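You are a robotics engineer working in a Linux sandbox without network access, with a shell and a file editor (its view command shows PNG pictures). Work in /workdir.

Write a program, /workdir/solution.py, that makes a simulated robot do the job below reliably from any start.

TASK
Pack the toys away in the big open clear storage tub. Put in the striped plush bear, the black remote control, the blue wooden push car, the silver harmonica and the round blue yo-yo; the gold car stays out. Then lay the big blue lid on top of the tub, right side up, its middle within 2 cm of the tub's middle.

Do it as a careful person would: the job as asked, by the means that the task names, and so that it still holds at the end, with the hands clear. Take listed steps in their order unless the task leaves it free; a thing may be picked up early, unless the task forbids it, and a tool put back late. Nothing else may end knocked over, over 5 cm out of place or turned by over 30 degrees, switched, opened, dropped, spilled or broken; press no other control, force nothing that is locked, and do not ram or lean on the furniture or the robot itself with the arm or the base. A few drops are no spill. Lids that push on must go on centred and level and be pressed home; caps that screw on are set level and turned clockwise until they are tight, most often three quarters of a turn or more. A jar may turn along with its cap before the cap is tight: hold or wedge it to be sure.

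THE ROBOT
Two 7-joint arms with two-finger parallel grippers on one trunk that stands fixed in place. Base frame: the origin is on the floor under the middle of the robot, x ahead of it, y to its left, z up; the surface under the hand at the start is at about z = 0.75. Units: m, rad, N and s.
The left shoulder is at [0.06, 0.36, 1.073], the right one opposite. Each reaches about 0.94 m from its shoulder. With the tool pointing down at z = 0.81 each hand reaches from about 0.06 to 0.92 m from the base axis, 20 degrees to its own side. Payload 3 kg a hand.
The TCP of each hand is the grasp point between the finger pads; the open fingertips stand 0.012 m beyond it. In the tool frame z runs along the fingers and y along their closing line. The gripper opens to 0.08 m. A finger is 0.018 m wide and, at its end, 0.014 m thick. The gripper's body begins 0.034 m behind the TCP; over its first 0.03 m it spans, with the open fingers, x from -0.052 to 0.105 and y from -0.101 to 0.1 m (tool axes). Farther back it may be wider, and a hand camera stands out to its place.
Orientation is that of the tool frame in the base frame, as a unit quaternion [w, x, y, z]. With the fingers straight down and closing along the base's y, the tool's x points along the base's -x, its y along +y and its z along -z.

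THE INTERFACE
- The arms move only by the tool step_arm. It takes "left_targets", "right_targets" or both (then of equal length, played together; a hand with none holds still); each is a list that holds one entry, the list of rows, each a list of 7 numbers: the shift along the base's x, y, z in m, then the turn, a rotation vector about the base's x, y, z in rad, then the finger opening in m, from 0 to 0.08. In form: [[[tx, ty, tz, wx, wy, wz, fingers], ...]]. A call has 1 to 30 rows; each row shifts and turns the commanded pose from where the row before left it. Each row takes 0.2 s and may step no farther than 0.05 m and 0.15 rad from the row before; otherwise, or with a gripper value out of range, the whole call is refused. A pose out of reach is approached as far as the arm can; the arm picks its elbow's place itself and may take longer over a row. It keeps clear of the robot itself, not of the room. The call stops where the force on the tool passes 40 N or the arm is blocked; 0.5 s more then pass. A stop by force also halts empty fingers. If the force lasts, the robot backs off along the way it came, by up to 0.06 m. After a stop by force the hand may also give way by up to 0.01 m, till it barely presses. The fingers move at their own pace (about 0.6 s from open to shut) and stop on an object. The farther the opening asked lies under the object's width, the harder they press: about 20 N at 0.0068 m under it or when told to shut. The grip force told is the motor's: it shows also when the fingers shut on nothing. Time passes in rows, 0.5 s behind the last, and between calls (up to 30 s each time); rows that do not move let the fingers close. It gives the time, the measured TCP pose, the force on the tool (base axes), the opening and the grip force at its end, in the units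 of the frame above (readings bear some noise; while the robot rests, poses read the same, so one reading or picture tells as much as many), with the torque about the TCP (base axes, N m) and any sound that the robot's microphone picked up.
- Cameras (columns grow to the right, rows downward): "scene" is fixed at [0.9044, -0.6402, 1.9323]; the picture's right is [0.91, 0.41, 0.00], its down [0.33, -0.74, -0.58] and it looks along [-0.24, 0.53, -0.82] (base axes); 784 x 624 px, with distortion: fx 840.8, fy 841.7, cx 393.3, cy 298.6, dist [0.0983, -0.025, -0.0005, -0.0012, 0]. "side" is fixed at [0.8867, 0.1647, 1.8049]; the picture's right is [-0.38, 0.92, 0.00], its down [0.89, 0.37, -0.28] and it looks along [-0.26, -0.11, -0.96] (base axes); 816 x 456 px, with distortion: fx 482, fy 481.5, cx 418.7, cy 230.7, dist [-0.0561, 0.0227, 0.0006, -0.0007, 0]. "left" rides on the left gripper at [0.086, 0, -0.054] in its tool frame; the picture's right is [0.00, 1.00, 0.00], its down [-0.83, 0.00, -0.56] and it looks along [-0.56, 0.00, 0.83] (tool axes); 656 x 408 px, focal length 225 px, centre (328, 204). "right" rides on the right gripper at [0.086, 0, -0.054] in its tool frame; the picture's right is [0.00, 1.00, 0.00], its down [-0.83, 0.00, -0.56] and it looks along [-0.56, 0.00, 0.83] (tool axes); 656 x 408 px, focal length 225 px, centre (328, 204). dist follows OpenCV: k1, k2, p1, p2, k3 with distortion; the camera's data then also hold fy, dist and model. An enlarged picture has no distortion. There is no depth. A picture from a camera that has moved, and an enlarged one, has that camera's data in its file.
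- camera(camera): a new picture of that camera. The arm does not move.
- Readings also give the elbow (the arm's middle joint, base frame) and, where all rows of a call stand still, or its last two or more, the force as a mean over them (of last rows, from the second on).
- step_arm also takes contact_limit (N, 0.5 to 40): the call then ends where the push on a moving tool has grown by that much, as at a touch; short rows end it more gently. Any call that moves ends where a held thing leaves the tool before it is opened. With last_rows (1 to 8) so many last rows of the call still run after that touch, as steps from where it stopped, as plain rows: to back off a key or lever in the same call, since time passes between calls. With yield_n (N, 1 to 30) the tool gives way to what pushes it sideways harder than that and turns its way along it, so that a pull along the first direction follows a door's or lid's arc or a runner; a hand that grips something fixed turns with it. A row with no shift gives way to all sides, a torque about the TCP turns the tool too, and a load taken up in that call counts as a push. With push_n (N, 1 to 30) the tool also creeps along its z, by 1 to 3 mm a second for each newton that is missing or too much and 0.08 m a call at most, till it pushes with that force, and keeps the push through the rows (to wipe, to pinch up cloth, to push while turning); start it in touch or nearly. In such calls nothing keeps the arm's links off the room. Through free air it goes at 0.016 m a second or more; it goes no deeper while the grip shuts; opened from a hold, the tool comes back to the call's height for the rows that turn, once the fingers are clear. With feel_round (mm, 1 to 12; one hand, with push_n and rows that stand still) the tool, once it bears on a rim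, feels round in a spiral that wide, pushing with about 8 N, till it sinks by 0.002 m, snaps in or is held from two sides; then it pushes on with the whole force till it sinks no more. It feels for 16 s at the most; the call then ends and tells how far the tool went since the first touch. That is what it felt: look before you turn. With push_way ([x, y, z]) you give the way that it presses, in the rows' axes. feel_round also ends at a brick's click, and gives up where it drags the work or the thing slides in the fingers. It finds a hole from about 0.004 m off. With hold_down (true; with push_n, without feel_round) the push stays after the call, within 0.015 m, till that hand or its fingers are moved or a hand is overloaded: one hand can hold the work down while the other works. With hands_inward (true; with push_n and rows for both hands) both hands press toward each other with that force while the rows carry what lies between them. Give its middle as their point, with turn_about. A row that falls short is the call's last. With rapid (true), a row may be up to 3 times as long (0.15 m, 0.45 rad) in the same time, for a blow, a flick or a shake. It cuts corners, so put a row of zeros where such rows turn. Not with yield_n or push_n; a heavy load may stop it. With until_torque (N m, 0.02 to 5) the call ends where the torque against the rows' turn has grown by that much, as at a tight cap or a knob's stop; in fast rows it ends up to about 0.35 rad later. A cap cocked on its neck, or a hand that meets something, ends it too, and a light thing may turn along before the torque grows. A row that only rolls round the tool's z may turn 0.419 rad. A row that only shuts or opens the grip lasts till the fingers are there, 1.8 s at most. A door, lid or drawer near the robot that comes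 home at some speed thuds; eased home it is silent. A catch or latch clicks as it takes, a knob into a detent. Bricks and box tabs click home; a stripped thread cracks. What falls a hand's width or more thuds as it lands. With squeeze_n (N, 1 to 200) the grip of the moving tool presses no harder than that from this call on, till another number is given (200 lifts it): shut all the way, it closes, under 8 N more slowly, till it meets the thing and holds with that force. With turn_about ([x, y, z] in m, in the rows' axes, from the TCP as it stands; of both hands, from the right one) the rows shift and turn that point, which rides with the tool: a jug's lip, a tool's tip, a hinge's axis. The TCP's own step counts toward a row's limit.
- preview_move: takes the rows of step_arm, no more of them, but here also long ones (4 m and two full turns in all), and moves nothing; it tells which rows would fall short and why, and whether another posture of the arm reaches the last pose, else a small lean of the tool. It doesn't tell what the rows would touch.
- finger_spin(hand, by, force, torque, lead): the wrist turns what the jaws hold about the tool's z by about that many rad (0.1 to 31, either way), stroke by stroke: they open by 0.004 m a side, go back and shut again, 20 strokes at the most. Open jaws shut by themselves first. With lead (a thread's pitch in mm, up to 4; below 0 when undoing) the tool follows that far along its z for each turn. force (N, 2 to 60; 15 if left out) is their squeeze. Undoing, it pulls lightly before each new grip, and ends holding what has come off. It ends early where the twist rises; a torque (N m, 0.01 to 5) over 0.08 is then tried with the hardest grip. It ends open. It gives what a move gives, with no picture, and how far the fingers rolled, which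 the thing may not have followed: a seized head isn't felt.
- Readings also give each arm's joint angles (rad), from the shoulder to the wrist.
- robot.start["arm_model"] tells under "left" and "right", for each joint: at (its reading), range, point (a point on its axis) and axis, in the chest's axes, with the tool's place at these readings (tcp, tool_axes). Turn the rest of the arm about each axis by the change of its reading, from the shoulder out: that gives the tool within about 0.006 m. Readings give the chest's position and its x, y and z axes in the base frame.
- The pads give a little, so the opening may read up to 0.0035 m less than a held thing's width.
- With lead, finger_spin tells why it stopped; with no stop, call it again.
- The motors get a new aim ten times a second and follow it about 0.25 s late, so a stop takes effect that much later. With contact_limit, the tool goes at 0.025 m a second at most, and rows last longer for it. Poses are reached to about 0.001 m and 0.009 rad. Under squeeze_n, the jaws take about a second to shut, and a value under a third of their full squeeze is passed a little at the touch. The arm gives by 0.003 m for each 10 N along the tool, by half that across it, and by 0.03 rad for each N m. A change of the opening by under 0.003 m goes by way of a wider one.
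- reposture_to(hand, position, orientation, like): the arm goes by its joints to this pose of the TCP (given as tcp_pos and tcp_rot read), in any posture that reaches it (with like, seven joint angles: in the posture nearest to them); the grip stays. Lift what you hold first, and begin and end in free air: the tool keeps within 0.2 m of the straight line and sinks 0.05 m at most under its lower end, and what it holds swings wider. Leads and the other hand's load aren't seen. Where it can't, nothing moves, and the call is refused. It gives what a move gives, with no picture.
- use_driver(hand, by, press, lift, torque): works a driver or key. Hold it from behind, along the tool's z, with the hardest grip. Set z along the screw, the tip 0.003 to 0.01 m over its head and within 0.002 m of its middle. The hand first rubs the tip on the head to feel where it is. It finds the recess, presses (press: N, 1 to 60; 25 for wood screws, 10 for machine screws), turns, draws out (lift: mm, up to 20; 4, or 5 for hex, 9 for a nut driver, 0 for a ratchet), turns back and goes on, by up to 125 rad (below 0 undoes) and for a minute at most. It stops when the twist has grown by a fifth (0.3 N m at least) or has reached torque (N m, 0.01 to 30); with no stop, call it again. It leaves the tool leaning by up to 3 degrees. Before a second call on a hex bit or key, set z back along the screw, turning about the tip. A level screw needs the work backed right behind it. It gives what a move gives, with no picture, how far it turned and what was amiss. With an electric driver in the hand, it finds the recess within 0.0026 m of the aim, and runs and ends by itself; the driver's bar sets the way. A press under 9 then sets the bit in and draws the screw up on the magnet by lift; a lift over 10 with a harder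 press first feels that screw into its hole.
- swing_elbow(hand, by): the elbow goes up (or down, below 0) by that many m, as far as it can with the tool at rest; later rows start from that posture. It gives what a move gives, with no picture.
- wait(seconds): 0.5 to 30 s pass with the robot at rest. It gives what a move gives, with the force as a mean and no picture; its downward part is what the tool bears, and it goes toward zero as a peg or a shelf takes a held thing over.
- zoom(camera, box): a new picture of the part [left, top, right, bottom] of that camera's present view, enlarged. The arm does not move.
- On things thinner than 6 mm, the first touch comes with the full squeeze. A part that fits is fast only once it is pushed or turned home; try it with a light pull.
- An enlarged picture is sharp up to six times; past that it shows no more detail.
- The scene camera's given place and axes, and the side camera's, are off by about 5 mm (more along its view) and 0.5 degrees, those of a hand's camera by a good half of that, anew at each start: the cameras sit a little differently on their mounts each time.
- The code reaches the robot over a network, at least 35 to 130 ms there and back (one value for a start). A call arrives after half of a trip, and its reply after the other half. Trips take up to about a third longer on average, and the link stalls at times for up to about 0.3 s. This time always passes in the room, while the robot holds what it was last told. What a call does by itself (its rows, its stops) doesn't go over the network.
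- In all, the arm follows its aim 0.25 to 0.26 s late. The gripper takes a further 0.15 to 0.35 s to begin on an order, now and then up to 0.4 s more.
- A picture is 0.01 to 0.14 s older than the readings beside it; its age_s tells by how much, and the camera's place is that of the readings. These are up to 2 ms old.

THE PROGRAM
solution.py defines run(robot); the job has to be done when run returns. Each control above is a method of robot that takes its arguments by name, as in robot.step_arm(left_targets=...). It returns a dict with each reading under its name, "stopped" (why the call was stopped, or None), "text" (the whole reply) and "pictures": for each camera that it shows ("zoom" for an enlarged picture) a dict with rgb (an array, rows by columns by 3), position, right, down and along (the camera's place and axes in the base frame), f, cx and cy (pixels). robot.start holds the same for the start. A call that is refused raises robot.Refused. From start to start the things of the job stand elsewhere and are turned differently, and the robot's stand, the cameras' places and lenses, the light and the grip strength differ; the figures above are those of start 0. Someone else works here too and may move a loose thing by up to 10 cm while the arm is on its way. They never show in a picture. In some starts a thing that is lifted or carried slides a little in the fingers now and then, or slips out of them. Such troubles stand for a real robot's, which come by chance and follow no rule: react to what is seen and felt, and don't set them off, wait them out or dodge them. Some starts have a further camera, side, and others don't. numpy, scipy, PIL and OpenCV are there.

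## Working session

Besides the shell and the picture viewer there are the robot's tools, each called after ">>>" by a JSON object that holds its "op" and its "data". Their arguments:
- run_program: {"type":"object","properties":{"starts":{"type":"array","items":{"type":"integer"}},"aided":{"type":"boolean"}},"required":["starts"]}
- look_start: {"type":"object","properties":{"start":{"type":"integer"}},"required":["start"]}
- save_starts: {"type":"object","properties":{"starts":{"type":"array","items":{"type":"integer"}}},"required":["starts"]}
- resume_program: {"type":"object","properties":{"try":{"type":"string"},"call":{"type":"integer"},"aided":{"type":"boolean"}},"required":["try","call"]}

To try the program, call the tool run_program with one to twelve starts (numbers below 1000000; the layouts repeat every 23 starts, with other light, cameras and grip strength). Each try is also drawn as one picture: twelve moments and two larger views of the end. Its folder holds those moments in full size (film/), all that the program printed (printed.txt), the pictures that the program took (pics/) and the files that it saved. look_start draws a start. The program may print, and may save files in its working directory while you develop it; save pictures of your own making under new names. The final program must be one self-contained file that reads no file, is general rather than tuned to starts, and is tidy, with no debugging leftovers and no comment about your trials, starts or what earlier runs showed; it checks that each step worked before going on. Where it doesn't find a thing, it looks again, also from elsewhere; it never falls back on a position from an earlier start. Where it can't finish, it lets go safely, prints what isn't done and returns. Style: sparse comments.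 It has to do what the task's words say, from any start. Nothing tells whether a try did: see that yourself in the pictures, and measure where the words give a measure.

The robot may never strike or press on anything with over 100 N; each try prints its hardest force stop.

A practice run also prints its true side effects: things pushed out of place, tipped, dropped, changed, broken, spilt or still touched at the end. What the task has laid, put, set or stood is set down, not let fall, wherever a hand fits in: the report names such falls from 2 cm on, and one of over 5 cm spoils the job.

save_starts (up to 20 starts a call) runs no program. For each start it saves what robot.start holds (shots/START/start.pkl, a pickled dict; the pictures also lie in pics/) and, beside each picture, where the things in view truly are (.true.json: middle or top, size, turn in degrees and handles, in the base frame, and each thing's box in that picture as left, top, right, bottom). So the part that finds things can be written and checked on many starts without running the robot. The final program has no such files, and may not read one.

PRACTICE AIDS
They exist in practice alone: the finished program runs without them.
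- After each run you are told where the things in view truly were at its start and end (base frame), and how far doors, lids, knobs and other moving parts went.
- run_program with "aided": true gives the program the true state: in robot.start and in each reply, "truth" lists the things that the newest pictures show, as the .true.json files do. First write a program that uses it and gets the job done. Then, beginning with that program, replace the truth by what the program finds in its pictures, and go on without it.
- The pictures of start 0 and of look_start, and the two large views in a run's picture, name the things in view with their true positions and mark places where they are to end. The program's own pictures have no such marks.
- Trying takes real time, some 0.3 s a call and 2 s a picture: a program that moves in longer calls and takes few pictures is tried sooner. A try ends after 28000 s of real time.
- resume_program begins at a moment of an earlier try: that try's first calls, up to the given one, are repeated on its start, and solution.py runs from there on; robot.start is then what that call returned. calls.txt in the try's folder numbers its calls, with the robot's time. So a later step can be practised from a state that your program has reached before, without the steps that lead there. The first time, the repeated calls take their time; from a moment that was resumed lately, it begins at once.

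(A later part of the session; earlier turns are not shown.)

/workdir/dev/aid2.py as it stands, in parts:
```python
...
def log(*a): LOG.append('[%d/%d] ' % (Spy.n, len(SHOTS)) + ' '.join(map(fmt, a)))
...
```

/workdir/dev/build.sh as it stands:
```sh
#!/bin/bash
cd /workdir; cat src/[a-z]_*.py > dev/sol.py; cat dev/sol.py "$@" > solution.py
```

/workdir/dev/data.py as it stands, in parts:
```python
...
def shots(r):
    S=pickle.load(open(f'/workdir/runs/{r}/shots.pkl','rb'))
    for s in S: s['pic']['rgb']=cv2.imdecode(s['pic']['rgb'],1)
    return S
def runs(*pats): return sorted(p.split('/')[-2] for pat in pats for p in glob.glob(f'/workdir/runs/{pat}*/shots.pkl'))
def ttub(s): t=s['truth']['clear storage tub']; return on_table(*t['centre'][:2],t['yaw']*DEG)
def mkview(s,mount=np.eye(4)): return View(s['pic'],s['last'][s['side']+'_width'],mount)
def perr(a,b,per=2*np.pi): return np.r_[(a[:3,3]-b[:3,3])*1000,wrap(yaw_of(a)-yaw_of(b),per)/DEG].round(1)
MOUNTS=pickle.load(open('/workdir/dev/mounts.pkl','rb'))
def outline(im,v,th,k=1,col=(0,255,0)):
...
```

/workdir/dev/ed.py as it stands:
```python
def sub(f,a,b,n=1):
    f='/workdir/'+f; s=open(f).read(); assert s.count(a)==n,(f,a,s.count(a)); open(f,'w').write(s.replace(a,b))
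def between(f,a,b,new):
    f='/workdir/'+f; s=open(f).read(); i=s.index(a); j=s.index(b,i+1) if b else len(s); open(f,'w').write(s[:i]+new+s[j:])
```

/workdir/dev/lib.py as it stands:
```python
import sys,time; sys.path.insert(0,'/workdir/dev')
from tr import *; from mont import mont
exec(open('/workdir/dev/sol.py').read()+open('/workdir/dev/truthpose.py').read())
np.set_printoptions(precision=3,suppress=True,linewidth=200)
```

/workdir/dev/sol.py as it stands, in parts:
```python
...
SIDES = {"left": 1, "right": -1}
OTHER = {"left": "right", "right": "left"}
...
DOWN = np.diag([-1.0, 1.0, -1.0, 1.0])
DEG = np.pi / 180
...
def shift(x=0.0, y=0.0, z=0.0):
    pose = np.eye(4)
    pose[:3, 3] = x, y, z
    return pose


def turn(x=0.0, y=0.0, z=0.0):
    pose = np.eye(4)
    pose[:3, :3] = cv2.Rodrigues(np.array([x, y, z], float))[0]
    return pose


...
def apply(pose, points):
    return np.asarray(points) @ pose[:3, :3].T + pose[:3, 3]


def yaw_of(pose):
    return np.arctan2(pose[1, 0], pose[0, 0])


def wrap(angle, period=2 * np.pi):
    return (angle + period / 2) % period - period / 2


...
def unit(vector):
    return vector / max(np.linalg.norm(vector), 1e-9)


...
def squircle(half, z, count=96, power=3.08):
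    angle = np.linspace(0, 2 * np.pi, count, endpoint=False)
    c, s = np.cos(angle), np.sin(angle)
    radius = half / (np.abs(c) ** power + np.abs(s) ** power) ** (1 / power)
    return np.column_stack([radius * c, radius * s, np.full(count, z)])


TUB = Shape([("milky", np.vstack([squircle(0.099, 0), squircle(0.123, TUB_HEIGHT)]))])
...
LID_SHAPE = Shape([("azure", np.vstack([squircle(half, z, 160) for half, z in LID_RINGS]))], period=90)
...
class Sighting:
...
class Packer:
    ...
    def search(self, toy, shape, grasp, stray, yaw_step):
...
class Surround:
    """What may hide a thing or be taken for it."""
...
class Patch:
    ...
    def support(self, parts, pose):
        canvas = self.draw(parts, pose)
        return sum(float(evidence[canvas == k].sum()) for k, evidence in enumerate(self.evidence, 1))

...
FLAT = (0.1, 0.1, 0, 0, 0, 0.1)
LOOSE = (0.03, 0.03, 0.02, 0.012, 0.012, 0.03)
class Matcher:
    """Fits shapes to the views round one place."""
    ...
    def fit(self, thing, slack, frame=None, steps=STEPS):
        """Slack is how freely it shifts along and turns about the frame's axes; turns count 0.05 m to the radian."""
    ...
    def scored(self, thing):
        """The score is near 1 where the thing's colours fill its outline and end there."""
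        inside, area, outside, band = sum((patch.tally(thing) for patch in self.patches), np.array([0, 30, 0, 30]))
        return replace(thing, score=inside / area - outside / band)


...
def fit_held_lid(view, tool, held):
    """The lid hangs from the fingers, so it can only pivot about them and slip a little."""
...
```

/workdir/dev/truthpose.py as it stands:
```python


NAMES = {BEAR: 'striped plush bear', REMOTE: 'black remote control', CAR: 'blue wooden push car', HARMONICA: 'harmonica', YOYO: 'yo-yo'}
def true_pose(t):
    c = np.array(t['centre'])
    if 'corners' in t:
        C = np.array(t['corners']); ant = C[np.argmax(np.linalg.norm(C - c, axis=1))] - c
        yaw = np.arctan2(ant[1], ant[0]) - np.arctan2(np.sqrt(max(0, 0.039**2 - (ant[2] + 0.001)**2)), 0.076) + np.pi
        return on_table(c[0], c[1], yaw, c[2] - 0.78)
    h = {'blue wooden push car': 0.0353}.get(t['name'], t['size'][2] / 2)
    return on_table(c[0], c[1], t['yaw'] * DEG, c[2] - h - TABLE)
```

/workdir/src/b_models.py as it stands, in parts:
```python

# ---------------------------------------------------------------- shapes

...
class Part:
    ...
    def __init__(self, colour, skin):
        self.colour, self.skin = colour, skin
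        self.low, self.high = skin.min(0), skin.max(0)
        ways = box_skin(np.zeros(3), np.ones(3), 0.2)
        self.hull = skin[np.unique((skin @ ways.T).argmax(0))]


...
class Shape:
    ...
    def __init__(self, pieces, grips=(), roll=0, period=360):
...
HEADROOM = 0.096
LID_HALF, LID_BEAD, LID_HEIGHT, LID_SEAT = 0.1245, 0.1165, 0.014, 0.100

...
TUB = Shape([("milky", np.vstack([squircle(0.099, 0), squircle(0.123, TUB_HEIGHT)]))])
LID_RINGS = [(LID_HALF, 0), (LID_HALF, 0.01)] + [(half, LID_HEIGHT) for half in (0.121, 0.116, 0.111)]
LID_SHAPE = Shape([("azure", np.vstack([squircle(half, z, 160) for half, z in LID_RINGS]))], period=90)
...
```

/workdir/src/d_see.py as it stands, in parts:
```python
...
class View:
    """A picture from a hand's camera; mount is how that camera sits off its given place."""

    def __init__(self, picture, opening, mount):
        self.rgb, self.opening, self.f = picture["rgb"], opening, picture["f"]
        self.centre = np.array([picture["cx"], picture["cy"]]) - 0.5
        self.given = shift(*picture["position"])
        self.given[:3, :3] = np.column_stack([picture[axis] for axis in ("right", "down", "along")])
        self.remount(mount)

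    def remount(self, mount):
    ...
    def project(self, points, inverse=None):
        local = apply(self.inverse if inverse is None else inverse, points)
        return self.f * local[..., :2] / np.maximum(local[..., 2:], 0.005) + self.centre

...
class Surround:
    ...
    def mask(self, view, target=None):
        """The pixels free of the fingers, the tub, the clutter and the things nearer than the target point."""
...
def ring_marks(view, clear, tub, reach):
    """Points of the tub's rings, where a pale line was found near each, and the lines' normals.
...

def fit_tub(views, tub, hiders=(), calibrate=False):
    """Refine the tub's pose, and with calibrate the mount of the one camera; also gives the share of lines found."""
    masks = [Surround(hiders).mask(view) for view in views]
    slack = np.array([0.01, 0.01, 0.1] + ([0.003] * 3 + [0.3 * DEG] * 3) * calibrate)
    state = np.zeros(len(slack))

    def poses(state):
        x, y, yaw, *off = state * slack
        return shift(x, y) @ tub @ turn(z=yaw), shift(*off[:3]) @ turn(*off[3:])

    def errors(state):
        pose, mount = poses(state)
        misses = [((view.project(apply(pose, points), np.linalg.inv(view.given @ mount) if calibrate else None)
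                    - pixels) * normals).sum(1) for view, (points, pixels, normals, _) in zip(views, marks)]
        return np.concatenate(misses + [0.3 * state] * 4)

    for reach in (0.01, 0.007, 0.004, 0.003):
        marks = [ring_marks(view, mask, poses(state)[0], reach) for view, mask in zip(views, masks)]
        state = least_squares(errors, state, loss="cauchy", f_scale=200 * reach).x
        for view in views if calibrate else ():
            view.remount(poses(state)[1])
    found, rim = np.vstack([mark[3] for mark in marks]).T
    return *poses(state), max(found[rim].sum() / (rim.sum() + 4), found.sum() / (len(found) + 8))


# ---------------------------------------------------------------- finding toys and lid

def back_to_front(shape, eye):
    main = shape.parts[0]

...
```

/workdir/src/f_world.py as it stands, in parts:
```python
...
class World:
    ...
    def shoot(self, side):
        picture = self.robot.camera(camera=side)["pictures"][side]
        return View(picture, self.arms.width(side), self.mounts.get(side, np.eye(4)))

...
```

View /workdir/v/lid3.png

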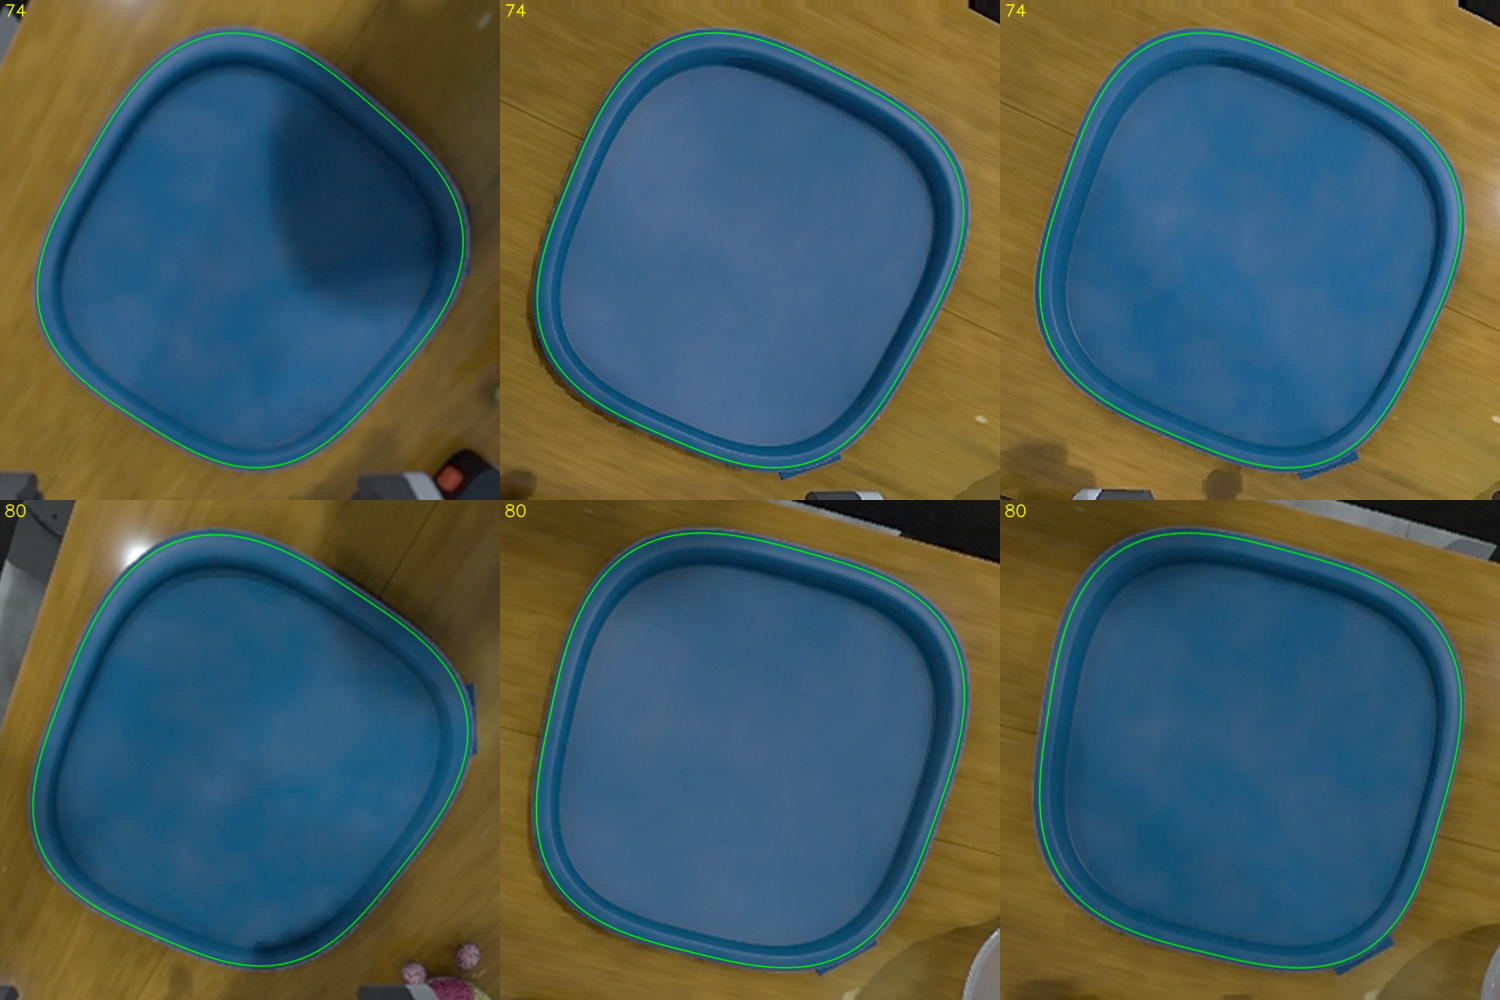

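```bash
cd /workdir; cat > /tmp/c3.py <<'E'
import sys; sys.path.insert(0,'dev')
from data import *
from scipy.optimize import minimize
M=pickle.load(open('dev/m14.pkl','rb'))
P=[]
for r in runs('014'):
    S=shots(r); t=S[-1]['truth']['blue tub lid']; th=Sighting(LID_SHAPE,true_pose(t))
    for s in S:
        v=mkview(s,M[r][1][s['side']]); m=Matcher([v],th,Surround([Sighting(TUB,M[r][0])]))
        if m.patches and m.whole>.6: P.append((m.patches[0],th.pose))
print(len(P))
class Q: colour='azure'
def sc(p):
    h0,h1,z1,h2,pw=p
    Q.hull=np.vstack([squircle(h/1000,z/1000,96,pw/10) for h,z in ((h0,0),(h1,z1),(h2,14))])
    return -sum(pa.support([Q],pose)/pa.area for pa,pose in P)/len(P)
for x0 in ([127,127,10,123,30.8],[128.5,126,12,120,32]):
    r=minimize(sc,x0,method='Nelder-Mead',options=dict(maxfev=250,initial_simplex=np.vstack([x0,x0+np.diag([1,1,2,3,1])]))); print(r.x,r.fun,sc([124.5,124.5,10,121,30.8]),sc([127,127,10,123,30.8]))
E
python /tmp/c3.py
```

```text
39
[126.65  125.731  11.43  123.018  31.149] -0.8738766312599182 -0.8541302 -0.87188673
[126.655 125.681  11.6   121.68   31.15 ] -0.8737731575965881 -0.8541302 -0.87188673
```

```bash
cd /workdir; cat > /tmp/e1.py <<'E'
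import sys; sys.path.insert(0,'/workdir/dev')
from ed import *
sub('src/b_models.py','LID_HALF, LID_BEAD, LID_HEIGHT, LID_SEAT = 0.1245, 0.1165, 0.014, 0.100','LID_BEAD, LID_SEAT = 0.1185, 0.100')
sub('src/b_models.py','[(LID_HALF, 0), (LID_HALF, 0.01)] + [(half, LID_HEIGHT) for half in (0.121, 0.116, 0.111)]','(0.1269, 0), (0.1259, 0.0115), (0.122, 0.014), (0.117, 0.014), (0.112, 0.014)')
sub('src/d_see.py','''    def __init__(self, picture, opening, mount):
        self.rgb, self.opening, self.f = picture["rgb"], opening, picture["f"]''','''    def __init__(self, side, picture, opening, mount):
        self.side, self.rgb, self.opening, self.f = side, picture["rgb"], opening, picture["f"]''')
between('src/d_see.py','def fit_tub(','# ------','''def fit_tub(views, tub, hiders=(), calibrate=False):
    """Refine the tub's pose, and with calibrate the cameras' mounts; also gives the share of lines found."""
    masks = [Surround(hiders).mask(view) for view in views]
    slack = np.array([0.01, 0.01, 0.1] + ([0.003] * 3 + [0.3 * DEG] * 3) * len(SIDES) * calibrate)
    state = np.zeros(len(slack))

    def poses(state):
        change = state * slack
        mounts = {side: shift(*off[:3]) @ turn(*off[3:]) for side, off in zip(SIDES, change[3:].reshape(-1, 6))}
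        return shift(*change[:2]) @ tub @ turn(z=change[2]), mounts

    def errors(state):
        pose, mounts = poses(state)
        misses = [0.3 * state] * 4
        for view, (points, pixels, normals, _) in zip(views, marks):
            inverse = np.linalg.inv(view.given @ mounts[view.side]) if calibrate else None
            misses.append(((view.project(apply(pose, points), inverse) - pixels) * normals).sum(1))
        return np.concatenate(misses)

    for reach in (0.01, 0.007, 0.004, 0.003):
        marks = [ring_marks(view, mask, poses(state)[0], reach) for view, mask in zip(views, masks)]
        state = least_squares(errors, state, loss="cauchy", f_scale=200 * reach).x
        for view in views if calibrate else ():
            view.remount(poses(state)[1][view.side])
    found, rim = np.vstack([mark[3] for mark in marks]).T
    return *poses(state), max(found[rim].sum() / (rim.sum() + 4), found.sum() / (len(found) + 8))


''')
sub('dev/data.py',"View(s['pic'],","View(s['side'],s['pic'],")
sub('src/f_world.py','View(picture, self','View(side, picture, self')
E
python /tmp/e1.py; grep -n "LID_HALF\|LID_HEIGHT" src/*.py; dev/build.sh dev/truthpose.py dev/aid2.py
cat > /tmp/c4.py <<'E'
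import sys; sys.path.insert(0,'dev')
from data import *
MM={}
for r in runs('012','013'):
    S=shots(r); n=next(i for i,s in enumerate(S) if 'inspect' in s['tag'])
    V=[mkview(s) for s in S[:n+2]]
    t,m,sh=fit_tub(V,ttub(S[n]),calibrate=True); MM[r]=m
    print(r,perr(t,ttub(S[n]),np.pi/2),round(sh,2))
    for i,s in enumerate(S):
        if s['tag'].endswith('work/cover'):
            side=OTHER[s['side']]; L=s['last']
            if L[side+'_width']>.02: continue
            tool=shift(*L[side+'_tcp_pos']); tool[:3,:3]=Rotation.from_quat(np.roll(L[side+'_tcp_rot'],-1)).as_matrix()
            tr=s['truth']['blue tub lid']; c=np.array(tr['centre']); d=c-tool[:3,3]
            ax=unit(tool[:3,0]*(1,1,0)); 
            print('   ',i,'tilt',tr['tilt'],'dist %.1f along %.1f dz %.1f'%(np.linalg.norm(d)*1000,d@ax*1000,d[2]*1000),'yaw %.1f'%(wrap(tr['yaw']*DEG-yaw_of(tool),np.pi/2)/DEG),'tool tilt %.1f'%(np.arccos(-tool[2,2])/DEG),'w',L[side+'_width'])
pickle.dump(MM,open('dev/m13.pkl','wb'))
E
python /tmp/c4.py
```

```text
012_start0 [-0.2 -0.1  0.   0. ] 0.98
    38 tilt 12 dist 123.3 along 6.2 dz -36.5 yaw 1.5 tool tilt 0.0 w 0.0151
    39 tilt 1 dist 123.1 along 5.8 dz -10.5 yaw 1.7 tool tilt 13.2 w 0.0151
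    40 tilt 1 dist 123.4 along 5.5 dz -9.9 yaw 0.7 tool tilt 13.2 w 0.0151
012_start47 [ 0.2 -0.2  0.  -0.2] 0.97
    43 tilt 12 dist 122.6 along 1.6 dz -35.8 yaw -0.8 tool tilt 0.0 w 0.0156
    44 tilt 1 dist 123.0 along 0.9 dz -9.7 yaw -0.3 tool tilt 13.0 w 0.0156
    45 tilt 1 dist 123.0 along 1.4 dz -9.3 yaw -0.3 tool tilt 13.3 w 0.0156
012_start49 [-0.6  0.7  0.   0.4] 0.98
    50 tilt 10 dist 121.8 along -0.1 dz -30.2 yaw -0.4 tool tilt 0.3 w 0.0154
    51 tilt 1 dist 122.4 along -0.6 dz -9.0 yaw -0.3 tool tilt 10.8 w 0.0153
    52 tilt 1 dist 122.4 along -0.6 dz -9.4 yaw 0.2 tool tilt 10.4 w 0.0153
012_start53 [ 0.  -0.3  0.   0.2] 0.96
    58 tilt 11 dist 122.2 along 4.2 dz -34.3 yaw 0.7 tool tilt 0.1 w 0.0151
    59 tilt 1 dist 122.9 along 4.0 dz -8.5 yaw 0.5 tool tilt 13.2 w 0.0151
    60 tilt 1 dist 122.6 along 4.1 dz -7.9 yaw 0.4 tool tilt 13.1 w 0.0151
013_start71 [-0.4  0.4  0.  -0.1] 0.98
    44 tilt 7 dist 121.3 along 1.3 dz -25.0 yaw 0.6 tool tilt 0.2 w 0.0152
    45 tilt 4 dist 121.1 along 1.3 dz -7.4 yaw 0.4 tool tilt 8.9 w 0.0152
    46 tilt 4 dist 121.5 along 2.4 dz -6.9 yaw 0.7 tool tilt 9.2 w 0.0152
    52 tilt 3 dist 121.8 along -0.4 dz -22.3 yaw 0.3 tool tilt 0.3 w 0.0113
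    53 tilt 2 dist 121.9 along -0.1 dz -11.0 yaw 0.2 tool tilt 5.3 w 0.0113
    54 tilt 2 dist 121.6 along 0.3 dz -10.8 yaw 0.2 tool tilt 5.3 w 0.0113
013_start73 [-0.8  0.4  0.  -0.4] 0.99
    43 tilt 12 dist 122.5 along 1.3 dz -36.8 yaw 0.0 tool tilt 0.1 w 0.0148
    44 tilt 2 dist 123.1 along 1.4 dz -7.7 yaw -1.0 tool tilt 14.1 w 0.0148
    45 tilt 2 dist 122.4 along 1.2 dz -8.9 yaw -0.4 tool tilt 14.2 w 0.0148
013_start74 [-0.5  0.3  0.   0.2] 0.97
    42 tilt 13 dist 122.8 along 2.5 dz -38.1 yaw -1.2 tool tilt 0.2 w 0.0151
    43 tilt 1 dist 123.6 along 2.6 dz -10.0 yaw -0.8 tool tilt 13.9 w 0.0151
    44 tilt 1 dist 123.3 along 2.1 dz -9.5 yaw -0.5 tool tilt 13.9 w 0.0151
013_start75 [0.1 0.1 0.  0.2] 0.97
    56 tilt 6 dist 121.1 along 1.7 dz -25.1 yaw 0.8 tool tilt 0.2 w 0.0143
    57 tilt 1 dist 121.1 along 1.8 dz -10.8 yaw 0.3 tool tilt 6.8 w 0.0143
    58 tilt 1 dist 121.2 along 2.4 dz -10.8 yaw 0.3 tool tilt 6.8 w 0.0143
013_start77 [ 0.1 -0.   0.  -0. ] 0.98
    56 tilt 12 dist 122.6 along 1.5 dz -37.6 yaw -0.8 tool tilt 0.2 w 0.0145
    57 tilt 1 dist 121.9 along 2.2 dz -9.9 yaw -0.8 tool tilt 13.3 w 0.0145
    58 tilt 1 dist 123.3 along 1.7 dz -10.4 yaw -0.3 tool tilt 13.4 w 0.0145
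013_start78 [-0.8 -0.2  0.   0. ] 0.98
    50 tilt 7 dist 122.2 along -0.8 dz -26.0 yaw 0.0 tool tilt 0.2 w 0.0148
    51 tilt 1 dist 122.1 along -0.1 dz -13.7 yaw -0.3 tool tilt 5.8 w 0.0148
    52 tilt 1 dist 121.6 along -0.2 dz -13.3 yaw -0.2 tool tilt 6.2 w 0.0148
    58 tilt 3 dist 121.9 along -2.0 dz -21.1 yaw -0.2 tool tilt 0.2 w 0.0111
    59 tilt 2 dist 121.3 along -1.1 dz -11.0 yaw -0.2 tool tilt 4.7 w 0.0111
    60 tilt 2 dist 121.4 along -1.5 dz -11.7 yaw -0.2 tool tilt 4.7 w 0.0111
013_start79 [ 0.3  0.1  0.  -0.2] 0.98
    44 tilt 9 dist 122.5 along 4.1 dz -32.9 yaw 1.1 tool tilt 0.3 w 0.0143
    45 tilt 1 dist 122.9 along 3.2 dz -11.0 yaw 1.1 tool tilt 10.1 w 0.0143
    46 tilt 1 dist 121.9 along 3.3 dz -10.8 yaw 0.6 tool tilt 10.4 w 0.0143
013_start80 [-0.3  0.   0.  -0.3] 0.93
    44 tilt 7 dist 121.8 along -1.1 dz -25.1 yaw -0.6 tool tilt 0.1 w 0.0155
    51 tilt 8 dist 121.4 along -1.3 dz -28.3 yaw -0.1 tool tilt 0.3 w 0.0143
    52 tilt 0 dist 121.7 along -0.8 dz -11.7 yaw 0.5 tool tilt 8.0 w 0.0143
    53 tilt 0 dist 121.5 along -1.0 dz -12.0 yaw 0.5 tool tilt 8.0 w 0.0143
    65 tilt 4 dist 122.3 along -11.4 dz -23.6 yaw -1.7 tool tilt 0.2 w 0.0107
    66 tilt 1 dist 122.8 along -11.0 dz -17.5 yaw -1.2 tool tilt 3.3 w 0.0107
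    67 tilt 1 dist 121.8 along -11.3 dz -16.8 yaw -1.2 tool tilt 3.2 w 0.0107
013_start84 [-0.3 -0.1  0.  -0. ] 0.98
    72 tilt 7 dist 122.0 along 2.0 dz -26.4 yaw -0.9 tool tilt 0.2 w 0.0145
    73 tilt 1 dist 122.1 along 2.5 dz -9.8 yaw -0.6 tool tilt 8.5 w 0.0144
    74 tilt 1 dist 121.2 along 2.1 dz -9.0 yaw -0.6 tool tilt 8.7 w 0.0144
013_start85 [-0.3 -0.   0.   0.1] 0.96
013_start87 [-0.6 -0.   0.   0.4] 0.98
    69 tilt 11 dist 121.9 along 1.9 dz -33.2 yaw -0.6 tool tilt 0.2 w 0.0152
    70 tilt 1 dist 122.2 along 1.6 dz -12.1 yaw -0.7 tool tilt 10.6 w 0.0152
    71 tilt 0 dist 122.9 along 1.6 dz -11.4 yaw -0.1 tool tilt 10.8 w 0.0152
013_start88 [-0.6  0.4  0.  -0.1] 0.98
    44 tilt 9 dist 122.6 along 3.8 dz -31.2 yaw -1.2 tool tilt 0.2 w 0.0148
    45 tilt 1 dist 122.0 along 3.1 dz -13.7 yaw -1.2 tool tilt 8.4 w 0.0148
    46 tilt 1 dist 122.4 along 3.4 dz -14.2 yaw -0.6 tool tilt 8.2 w 0.0148
```

```bash
cd /workdir; sed -i 's/LID_BEAD, LID_SEAT = 0.1185/LID_BEAD, LID_SEAT = 0.1212/' src/b_models.py; dev/build.sh dev/truthpose.py dev/aid2.py
cat > /tmp/c5.py <<'E'
import sys; sys.path.insert(0,'dev')
from data import *
MM=pickle.load(open('dev/m13.pkl','rb'))
def e(f,tr): return '%s y%.1f t%.1f/%s s%.2f'%(((f.middle-tr['centre'])*1000).round().astype(int),wrap(yaw_of(f.pose)-tr['yaw']*DEG,np.pi/2)/DEG,f.tilt/DEG,tr['tilt'],f.score)
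for r in runs('012','013'):
    S=shots(r); held=None; out=[]
    for i,s in enumerate(S):
        v=mkview(s,MM[r][s['side']]); tr=s['truth']['blue tub lid']
        if 'cover/take' in s['tag'] and held is None:
            th=Sighting(LID_SHAPE,s['things']['lid'][1]); m=Matcher([v],th); out.append('re '+e(m.scored(m.fit(th,FLAT)),tr)[:-13])
        if s['tag'].endswith('work/cover'):
            side=OTHER[s['side']]; L=s['last']
            if L[side+'_width']>.02: continue
            tool=shift(*L[side+'_tcp_pos']); tool[:3,:3]=Rotation.from_quat(np.roll(L[side+'_tcp_rot'],-1)).as_matrix()
            if held is None:
                held=min((np.linalg.inv(shift(0,LID_BEAD,.017)@turn(z=h)@DOWN) for h in (0,np.pi)),key=lambda h:np.linalg.norm((tool@h)[:3,3]-tr['centre']))
            f=fit_held_lid(v,tool,held); held=np.linalg.inv(tool)@f.pose
            t,_,sh=fit_tub([v],ttub(s),[f])
            out.append('H '+e(f,tr)+' tub%s %.2f'%(perr(t,ttub(s))[[0,1,3]].round().astype(int),sh))
        if held is not None and 'inspect' in s['tag'] and tr['centre'][2]>.8:
            th=Sighting(LID_SHAPE,ttub(s)@shift(z=LID_SEAT)); m=Matcher([v,mkview(S[i+1],MM[r][s['side']])],th)
            out.append('ON '+e(m.scored(m.fit(th,LOOSE)),tr)); break
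    print(r[-2:],' | '.join(out).replace('  ',' '))
E
python /tmp/c5.py
```

```text
t0 re [-3 -1 0] y-2.9 | re [ 0 -1 0] y-4.3 | H [ 0 0 -1] y-2.7 t12.4/12 s0.84 tub[0 1 0] 0.86 | H [1 0 0] y-1.7 t1.0/1 s0.78 tub[0 1 0] 0.84 | H [ 1 0 -2] y-0.5 t0.6/1 s0.90 tub[0 0 0] 0.52 | ON [0 0 1] y-0.1 t0.3/0 s0.86
47 re [-1 0 0] y0.6 | re [ 0 -1 0] y-0.1 | H [1 1 0] y0.7 t12.4/12 s0.83 tub[0 0 0] 0.82 | H [0 0 0] y0.1 t1.0/1 s0.88 tub[0 0 0] 0.81 | H [0 1 0] y0.1 t0.7/1 s0.89 tub[1 1 0] 0.56 | ON [0 0 0] y0.0 t0.4/0 s0.74
49 re [0 2 0] y-0.6 | re [0 2 0] y-0.5 | H [ 0 0 -1] y0.4 t9.9/10 s0.83 tub[0 0 0] 0.76 | H [-1 1 0] y0.1 t0.7/1 s0.76 tub[ 0 0 -2] 0.80 | H [ 0 0 -1] y-0.2 t1.1/1 s0.89 tub[ 1 -2 -1] 0.73 | ON [0 1 0] y-0.1 t0.0/0 s0.84
53 re [0 0 0] y-0.9 | re [0 0 0] y-0.9 | H [ 0 0 -3] y-0.8 t12.6/11 s0.86 tub[-1 0 0] 0.79 | H [ 0 1 -2] y-0.8 t1.5/1 s0.83 tub[-2 0 0] 0.84 | H [-1 0 -3] y-0.8 t0.7/1 s0.92 tub[ 0 -2 1] 0.50 | ON [0 0 1] y-1.1 t0.0/0 s0.88
71 re [0 2 0] y-1.2 | re [1 1 0] y-1.0 | H [ 0 1 -1] y-1.1 t7.5/7 s0.73 tub[1 1 0] 0.86 | H [-1 0 0] y-1.0 t3.5/4 s0.68 tub[1 1 0] 0.84 | H [ 0 -1 -1] y-1.2 t3.9/4 s0.76 tub[ 2 -1 0] 0.55 | ON [0 1 0] y-0.9 t0.3/0 s0.76
73 re [-2 1 0] y0.3 | re [-2 1 0] y0.8 | H [-1 3 -1] y-0.1 t12.9/12 s0.81 tub[0 1 0] 0.78 | H [ 0 2 -1] y0.8 t2.0/2 s0.87 tub[-1 0 0] 0.80 | H [0 3 1] y0.3 t1.7/2 s0.81 tub[-5 2 3] 0.55 | ON [-1 1 1] y0.3 t0.6/0 s0.66
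74 re [0 0 0] y0.6 | re [ 1 -1 0] y-0.1 | H [1 2 0] y1.3 t13.1/13 s0.83 tub[ 0 1 -1] 0.81 | H [0 0 0] y0.9 t0.8/1 s0.88 tub[0 1 0] 0.83 | H [0 1 0] y0.7 t0.8/1 s0.90 tub[-1 3 0] 0.49 | ON [0 1 0] y0.1 t0.3/0 s0.78
75 re [-1 1 0] y0.0 | re [-1 2 0] y0.6 | re [-1 1 0] y-0.2 | re [-2 1 0] y-0.4 | H [-1 -1 0] y0.4 t6.4/6 s0.85 tub[-1 0 0] 0.84 | H [-1 0 -1] y0.9 t0.5/1 s0.78 tub[-1 0 0] 0.84 | H [-1 0 -1] y0.8 t1.2/1 s0.90 tub[-2 -1 0] 0.54 | ON [0 0 1] y-0.3 t0.0/0 s0.82
77 re [ 1 -1 0] y-0.3 | re [ 2 -3 0] y-2.1 | H [1 1 0] y0.7 t13.1/12 s0.89 tub[ 0 0 -1] 0.85 | H [ 1 1 -1] y0.7 t0.7/1 s0.88 tub[ 0 0 -1] 0.87 | H [0 1 0] y0.2 t0.9/1 s0.94 tub[-1 1 0] 0.53 | ON [-1 0 0] y-0.1 t0.4/0 s0.90
78 re [-1 -3 0] y2.3 | re [ 1 -3 0] y0.6 | H [0 5 4] y-1.8 t5.9/7 s0.88 tub[-1 0 0] 0.85 | H [0 2 1] y-0.1 t1.3/1 s0.88 tub[-1 0 -1] 0.81 | H [-1 1 0] y0.4 t1.5/1 s0.89 tub[0 1 0] 0.62 | ON [-1 0 0] y-1.6 t0.3/0 s0.86
79 re [0 1 0] y-2.6 | re [1 1 0] y-0.6 | H [ 1 -4 3] y-1.4 t9.6/9 s0.83 tub[-2 -3 -4] 0.79 | H [ 0 -1 1] y-1.5 t0.6/1 s0.77 tub[-2 -3 -4] 0.79 | H [ 0 -2 1] y-0.8 t2.2/1 s0.87 tub[ 1 -2 -3] 0.68 | ON [1 0 0] y-0.6 t0.0/0 s0.85
80 re [1 2 0] y0.0 | re [-1 25 0] y4.0 | re [0 2 0] y0.8 | H [-1 -2 1] y1.5 t6.8/7 s0.81 tub[ 0 -1 -1] 0.85 | H [151 -12 -92] y1.7 t78.6/8 s0.07 tub[0 0 0] 0.48 | H [ 140 -43 -100] y36.5 t106.2/0 s0.15 tub[0 0 0] 0.46 | H [ -4  9 -58] y-33.0 t98.5/0 s0.60 tub[0 1 0] 0.61 | ON [0 0 0] y-0.1 t0.0/0 s0.89
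84 re [1 0 0] y0.2 | re [0 0 0] y0.6 | H [-1 0 0] y1.7 t7.3/7 s0.88 tub[0 0 0] 0.84 | H [0 1 0] y1.2 t1.4/1 s0.88 tub[0 0 0] 0.87 | H [ 0 2 -1] y1.0 t1.4/1 s0.90 tub[0 1 0] 0.67 | ON [0 0 1] y0.0 t0.3/0 s0.78
85 
87 re [ 1 -3 0] y0.8 | re [ 1 -3 0] y1.3 | H [0 2 0] y0.5 t11.0/11 s0.84 tub[-1 2 5] 0.75 | H [0 3 1] y0.7 t0.6/1 s0.87 tub[0 3 6] 0.77 | H [0 3 1] y0.1 t0.3/0 s0.91 tub[-1 3 3] 0.69 | ON [2 1 1] y-0.3 t1.6/3 s0.78
88 re [1 0 0] y1.4 | re [-2 -2 0] y4.9 | H [-1 3 1] y1.4 t9.8/9 s0.82 tub[-1 1 0] 0.88 | H [-1 3 1] y1.2 t1.5/1 s0.86 tub[-1 1 0] 0.88 | H [-1 2 0] y0.7 t1.6/1 s0.90 tub[0 2 0] 0.54 | ON [-2 1 0] y0.0 t0.3/0 s0.77
```

```bash
cd /workdir; for s in 85 84; do echo == $s; awk '/TAKE yo-yo/{p=1} p' runs/013_start$s/log.txt | grep -v 'inspect\|reposture' | cut -c1-200 | head -32; done; sed -n 1,400p runs/013_start85/calls.txt | sed -n 150,156p | cut -c1-300
```

```text
== 85
[101/30] TAKE yo-yo left cost 16.005 grip (0.016 0.000 False) lean [ -5. -38.]
[104/31]   recheck yo-y e[0 1 0] y0 t0/0 s0.90 drift 0.002
[106/31]    STOP stopped in row 16 (left hand): the arm was blocked (forearm on something outside); the commanded pose is now the measured one
[106/31]   feel left 0.035
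[106/31] HALT the fingers do not get round the yo-yo
[115/33] find yo-y e[1 0 0] y0 t0/0 s0.87
[119/35] TAKE yo-yo left cost 7.624 grip (0.016 0.000 False) lean [-27. -27.]
[122/36]   recheck yo-y e[0 1 0] y0 t0/0 s0.90 drift 0.003
[125/37]   recheck yo-y e[0 1 0] y0 t0/0 s0.89 drift 0.005
[126/37]   width 0.051
[126/37]   DRAW [-0.107  0.059  0.   ] 0.029
[127/37]    t 302 yo-yo moved [ 0.007 -0.008  0.   ] tilt 0
[127/37]    STOP stopped in row 4 (left hand): the held thing left the tool; the commanded pose is now the measured one
[127/37] HALT stopped in row 4 (left hand): the held thing left the tool; the commanded pose is now the measured o
[128/37]    t 303 yo-yo moved [ 0.006 -0.003  0.   ] tilt 0
[140/39] find yo-y e[2 0 0] y-0 t0/0 s0.86
[144/41] HALT there is no way to grip the yo-yo
[148/43] find yo-y e[2 0 0] y-0 t0/0 s0.88
[152/45] HALT there is no way to grip the yo-yo
[156/47] find yo-y e[2 0 0] y-0 t0/0 s0.86
[160/49] HALT there is no way to grip the yo-yo
[164/51] find yo-y e[3 0 0] y-0 t0/0 s0.87
[168/53] HALT there is no way to grip the yo-yo
[172/55] find yo-y e[2 0 0] y-0 t0/0 s0.87
[176/57] HALT there is no way to grip the yo-yo
[180/59] find yo-y e[ 2 -1  0] y-0 t0/0 s0.88
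[184/61] HALT there is no way to grip the yo-yo
[188/63] find yo-y e[2 0 0] y-0 t0/0 s0.87
[192/65] HALT there is no way to grip the yo-yo
[196/67] find yo-y e[2 0 0] y-0 t0/0 s0.89
[200/69] HALT there is no way to grip the yo-yo
[204/71] find yo-y e[3 0 0] y-0 t0/0 s0.87
== 84
[135/42] TAKE yo-yo right cost 1.938 grip (0.000 0.000 True) lean [  8. -30.]
[139/43]   recheck yo-y e[0 0 0] y-0 t0/0 s0.85 drift 0.002
[141/43]    t 320 yo-yo moved [0.025 0.054 0.   ] tilt 0
[141/43]   feel left 0.003
[142/44]   recheck yo-y e[ -86 -107    0] y0 t0/0 s-0.00 drift 0.079
[146/45]   recheck yo-y e[0 1 0] y0 t0/0 s0.91 drift 0.064
[146/45] HALT the yo-yo is not where it was
[151/47] find yo-y e[3 1 0] y0 t0/0 s0.86
[160/49] TAKE yo-yo left cost 7.535 grip (0.016 0.000 False) lean [-12. -37.]
[163/50]   recheck yo-y e[0 0 0] y0 t0/0 s0.91 drift 0.005
[166/51]   recheck yo-y e[0 0 0] y0 t0/0 s0.91 drift 0.003
[167/51] HALT the yo-yo is not gripped
[171/51]    t 378 yo-yo moved [-0.001 -0.003 -0.003] tilt 0
[177/53] find yo-y e[3 0 0] y0 t0/0 s0.88
[181/55] HALT there is no way to grip the yo-yo
[185/57] find yo-y e[1 0 0] y0 t0/0 s0.89
[189/59] TAKE yo-yo left cost 7.652 grip (0.016 0.000 False) lean [-15. -43.]
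[192/60]   recheck yo-y e[0 1 0] y0 t0/0 s0.90 drift 0.002
[194/60]   feel left 0.003
[195/61]   recheck yo-y e[0 1 0] y0 t0/0 s0.91 drift 0.000
[196/61]   width 0.052
[196/61]   DRAW [-0.11 -0.11  0.  ] 0.004
[198/61]   feel left 0.004
[208/63] find yo-y e[2 2 0] y0 t0/0 s0.87
[213/65] TAKE yo-yo right cost 0.000 grip (0.000 0.000 True) lean [ 0. -0.]
[216/66]   recheck yo-y e[3 1 0] y0 t0/0 s0.89 drift 0.004
[219/67]   recheck yo-y e[3 1 0] y0 t0/0 s0.79 drift 0.007
[220/67]   width 0.052
[220/67]   stow fall 0.016 cost 0.030
[222/68]   track True tub e[-1  2] y-1
[227/68]    t 507 yo-yo moved [ 0.     0.005 -0.017] tilt 0
[235/70] TAKE lid right cost -0.120 grip (0.000 0.000 True) lean [ 0. -0.]
150 340.3 s camera
151 342.6 s step_arm
152 342.7 s camera
153 346.1 s step_arm
154 346.2 s camera
155 348.4 s step_arm
156 348.6 s camera
```

```bash
cd /workdir; cat > dev/dist.py <<'E'
import sys,glob,pickle,numpy as np
np.set_printoptions(precision=3,suppress=True)
N=['striped plush bear','black remote control','blue wooden push car','harmonica','yo-yo','blue tub lid','clear storage tub','gold toy car']
st=lambda c:min(np.hypot(c[0]-.06,c[1]-s*.36) for s in(1,-1))
for f in sorted(p for a in sys.argv[1:] for p in glob.glob(f'/workdir/runs/{a}*/shots.pkl')):
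    S=pickle.load(open(f,'rb'))
    for a,b in zip(S,S[1:]):
        if 'recheck' in a['tag'] and 'recheck' in b['tag'] or 'recheck' in b['tag']:
          for n in N:
            if n in a['truth'] and n in b['truth']:
                p,q=np.array(a['truth'][n]['centre']),np.array(b['truth'][n]['centre'])
                if np.linalg.norm(p-q)>.012: print(f.split('/')[-2],n[-12:],p[:2],q[:2],'d %.3f stretch %.3f->%.3f base %.3f->%.3f'%(np.linalg.norm(p-q),st(p),st(q),np.hypot(*p[:2]),np.hypot(*q[:2])))
E
python dev/dist.py 012 013; for d in runs/01[23]_start*; do grep -H "moved" $d/log.txt | python -c "
import sys,re
for l in sys.stdin:
    d=[float(x) for x in re.search(r'moved \[(.*)\]',l)[1].split()]
    if abs(d[2])<.002 and (d[0]**2+d[1]**2)**.5>.02: print(l.strip()[5:100].replace('/log.txt',''))
"; done
```

```text
013_start77 mote control [ 0.771 -0.183] [ 0.731 -0.128] d 0.068 stretch 0.733->0.710 base 0.792->0.742
013_start84 yo-yo [ 0.869 -0.039] [0.895 0.017] d 0.062 stretch 0.870->0.903 base 0.870->0.895
013_start87 mote control [ 0.73 -0.29] [ 0.648 -0.299] d 0.082 stretch 0.674->0.591 base 0.785->0.714
013_start74:[40/16]    t 94 black remote control moved [ 0.059 -0.063  0.001] tilt 0
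013_start77:[68/22]    t 146 black remote control moved [-0.04   0.055  0.001] tilt 0
013_start84:[141/43]    t 320 yo-yo moved [0.025 0.054 0.   ] tilt 0
013_start87:[66/22]    t 151 black remote control moved [-0.052 -0.006  0.   ] tilt 0
013_start87:[67/22]    t 156 black remote control moved [-0.03  -0.003  0.   ] tilt 0
013_start87:[187/53]    t 436 harmonica moved [-0.063  0.024 -0.001] tilt 0
```

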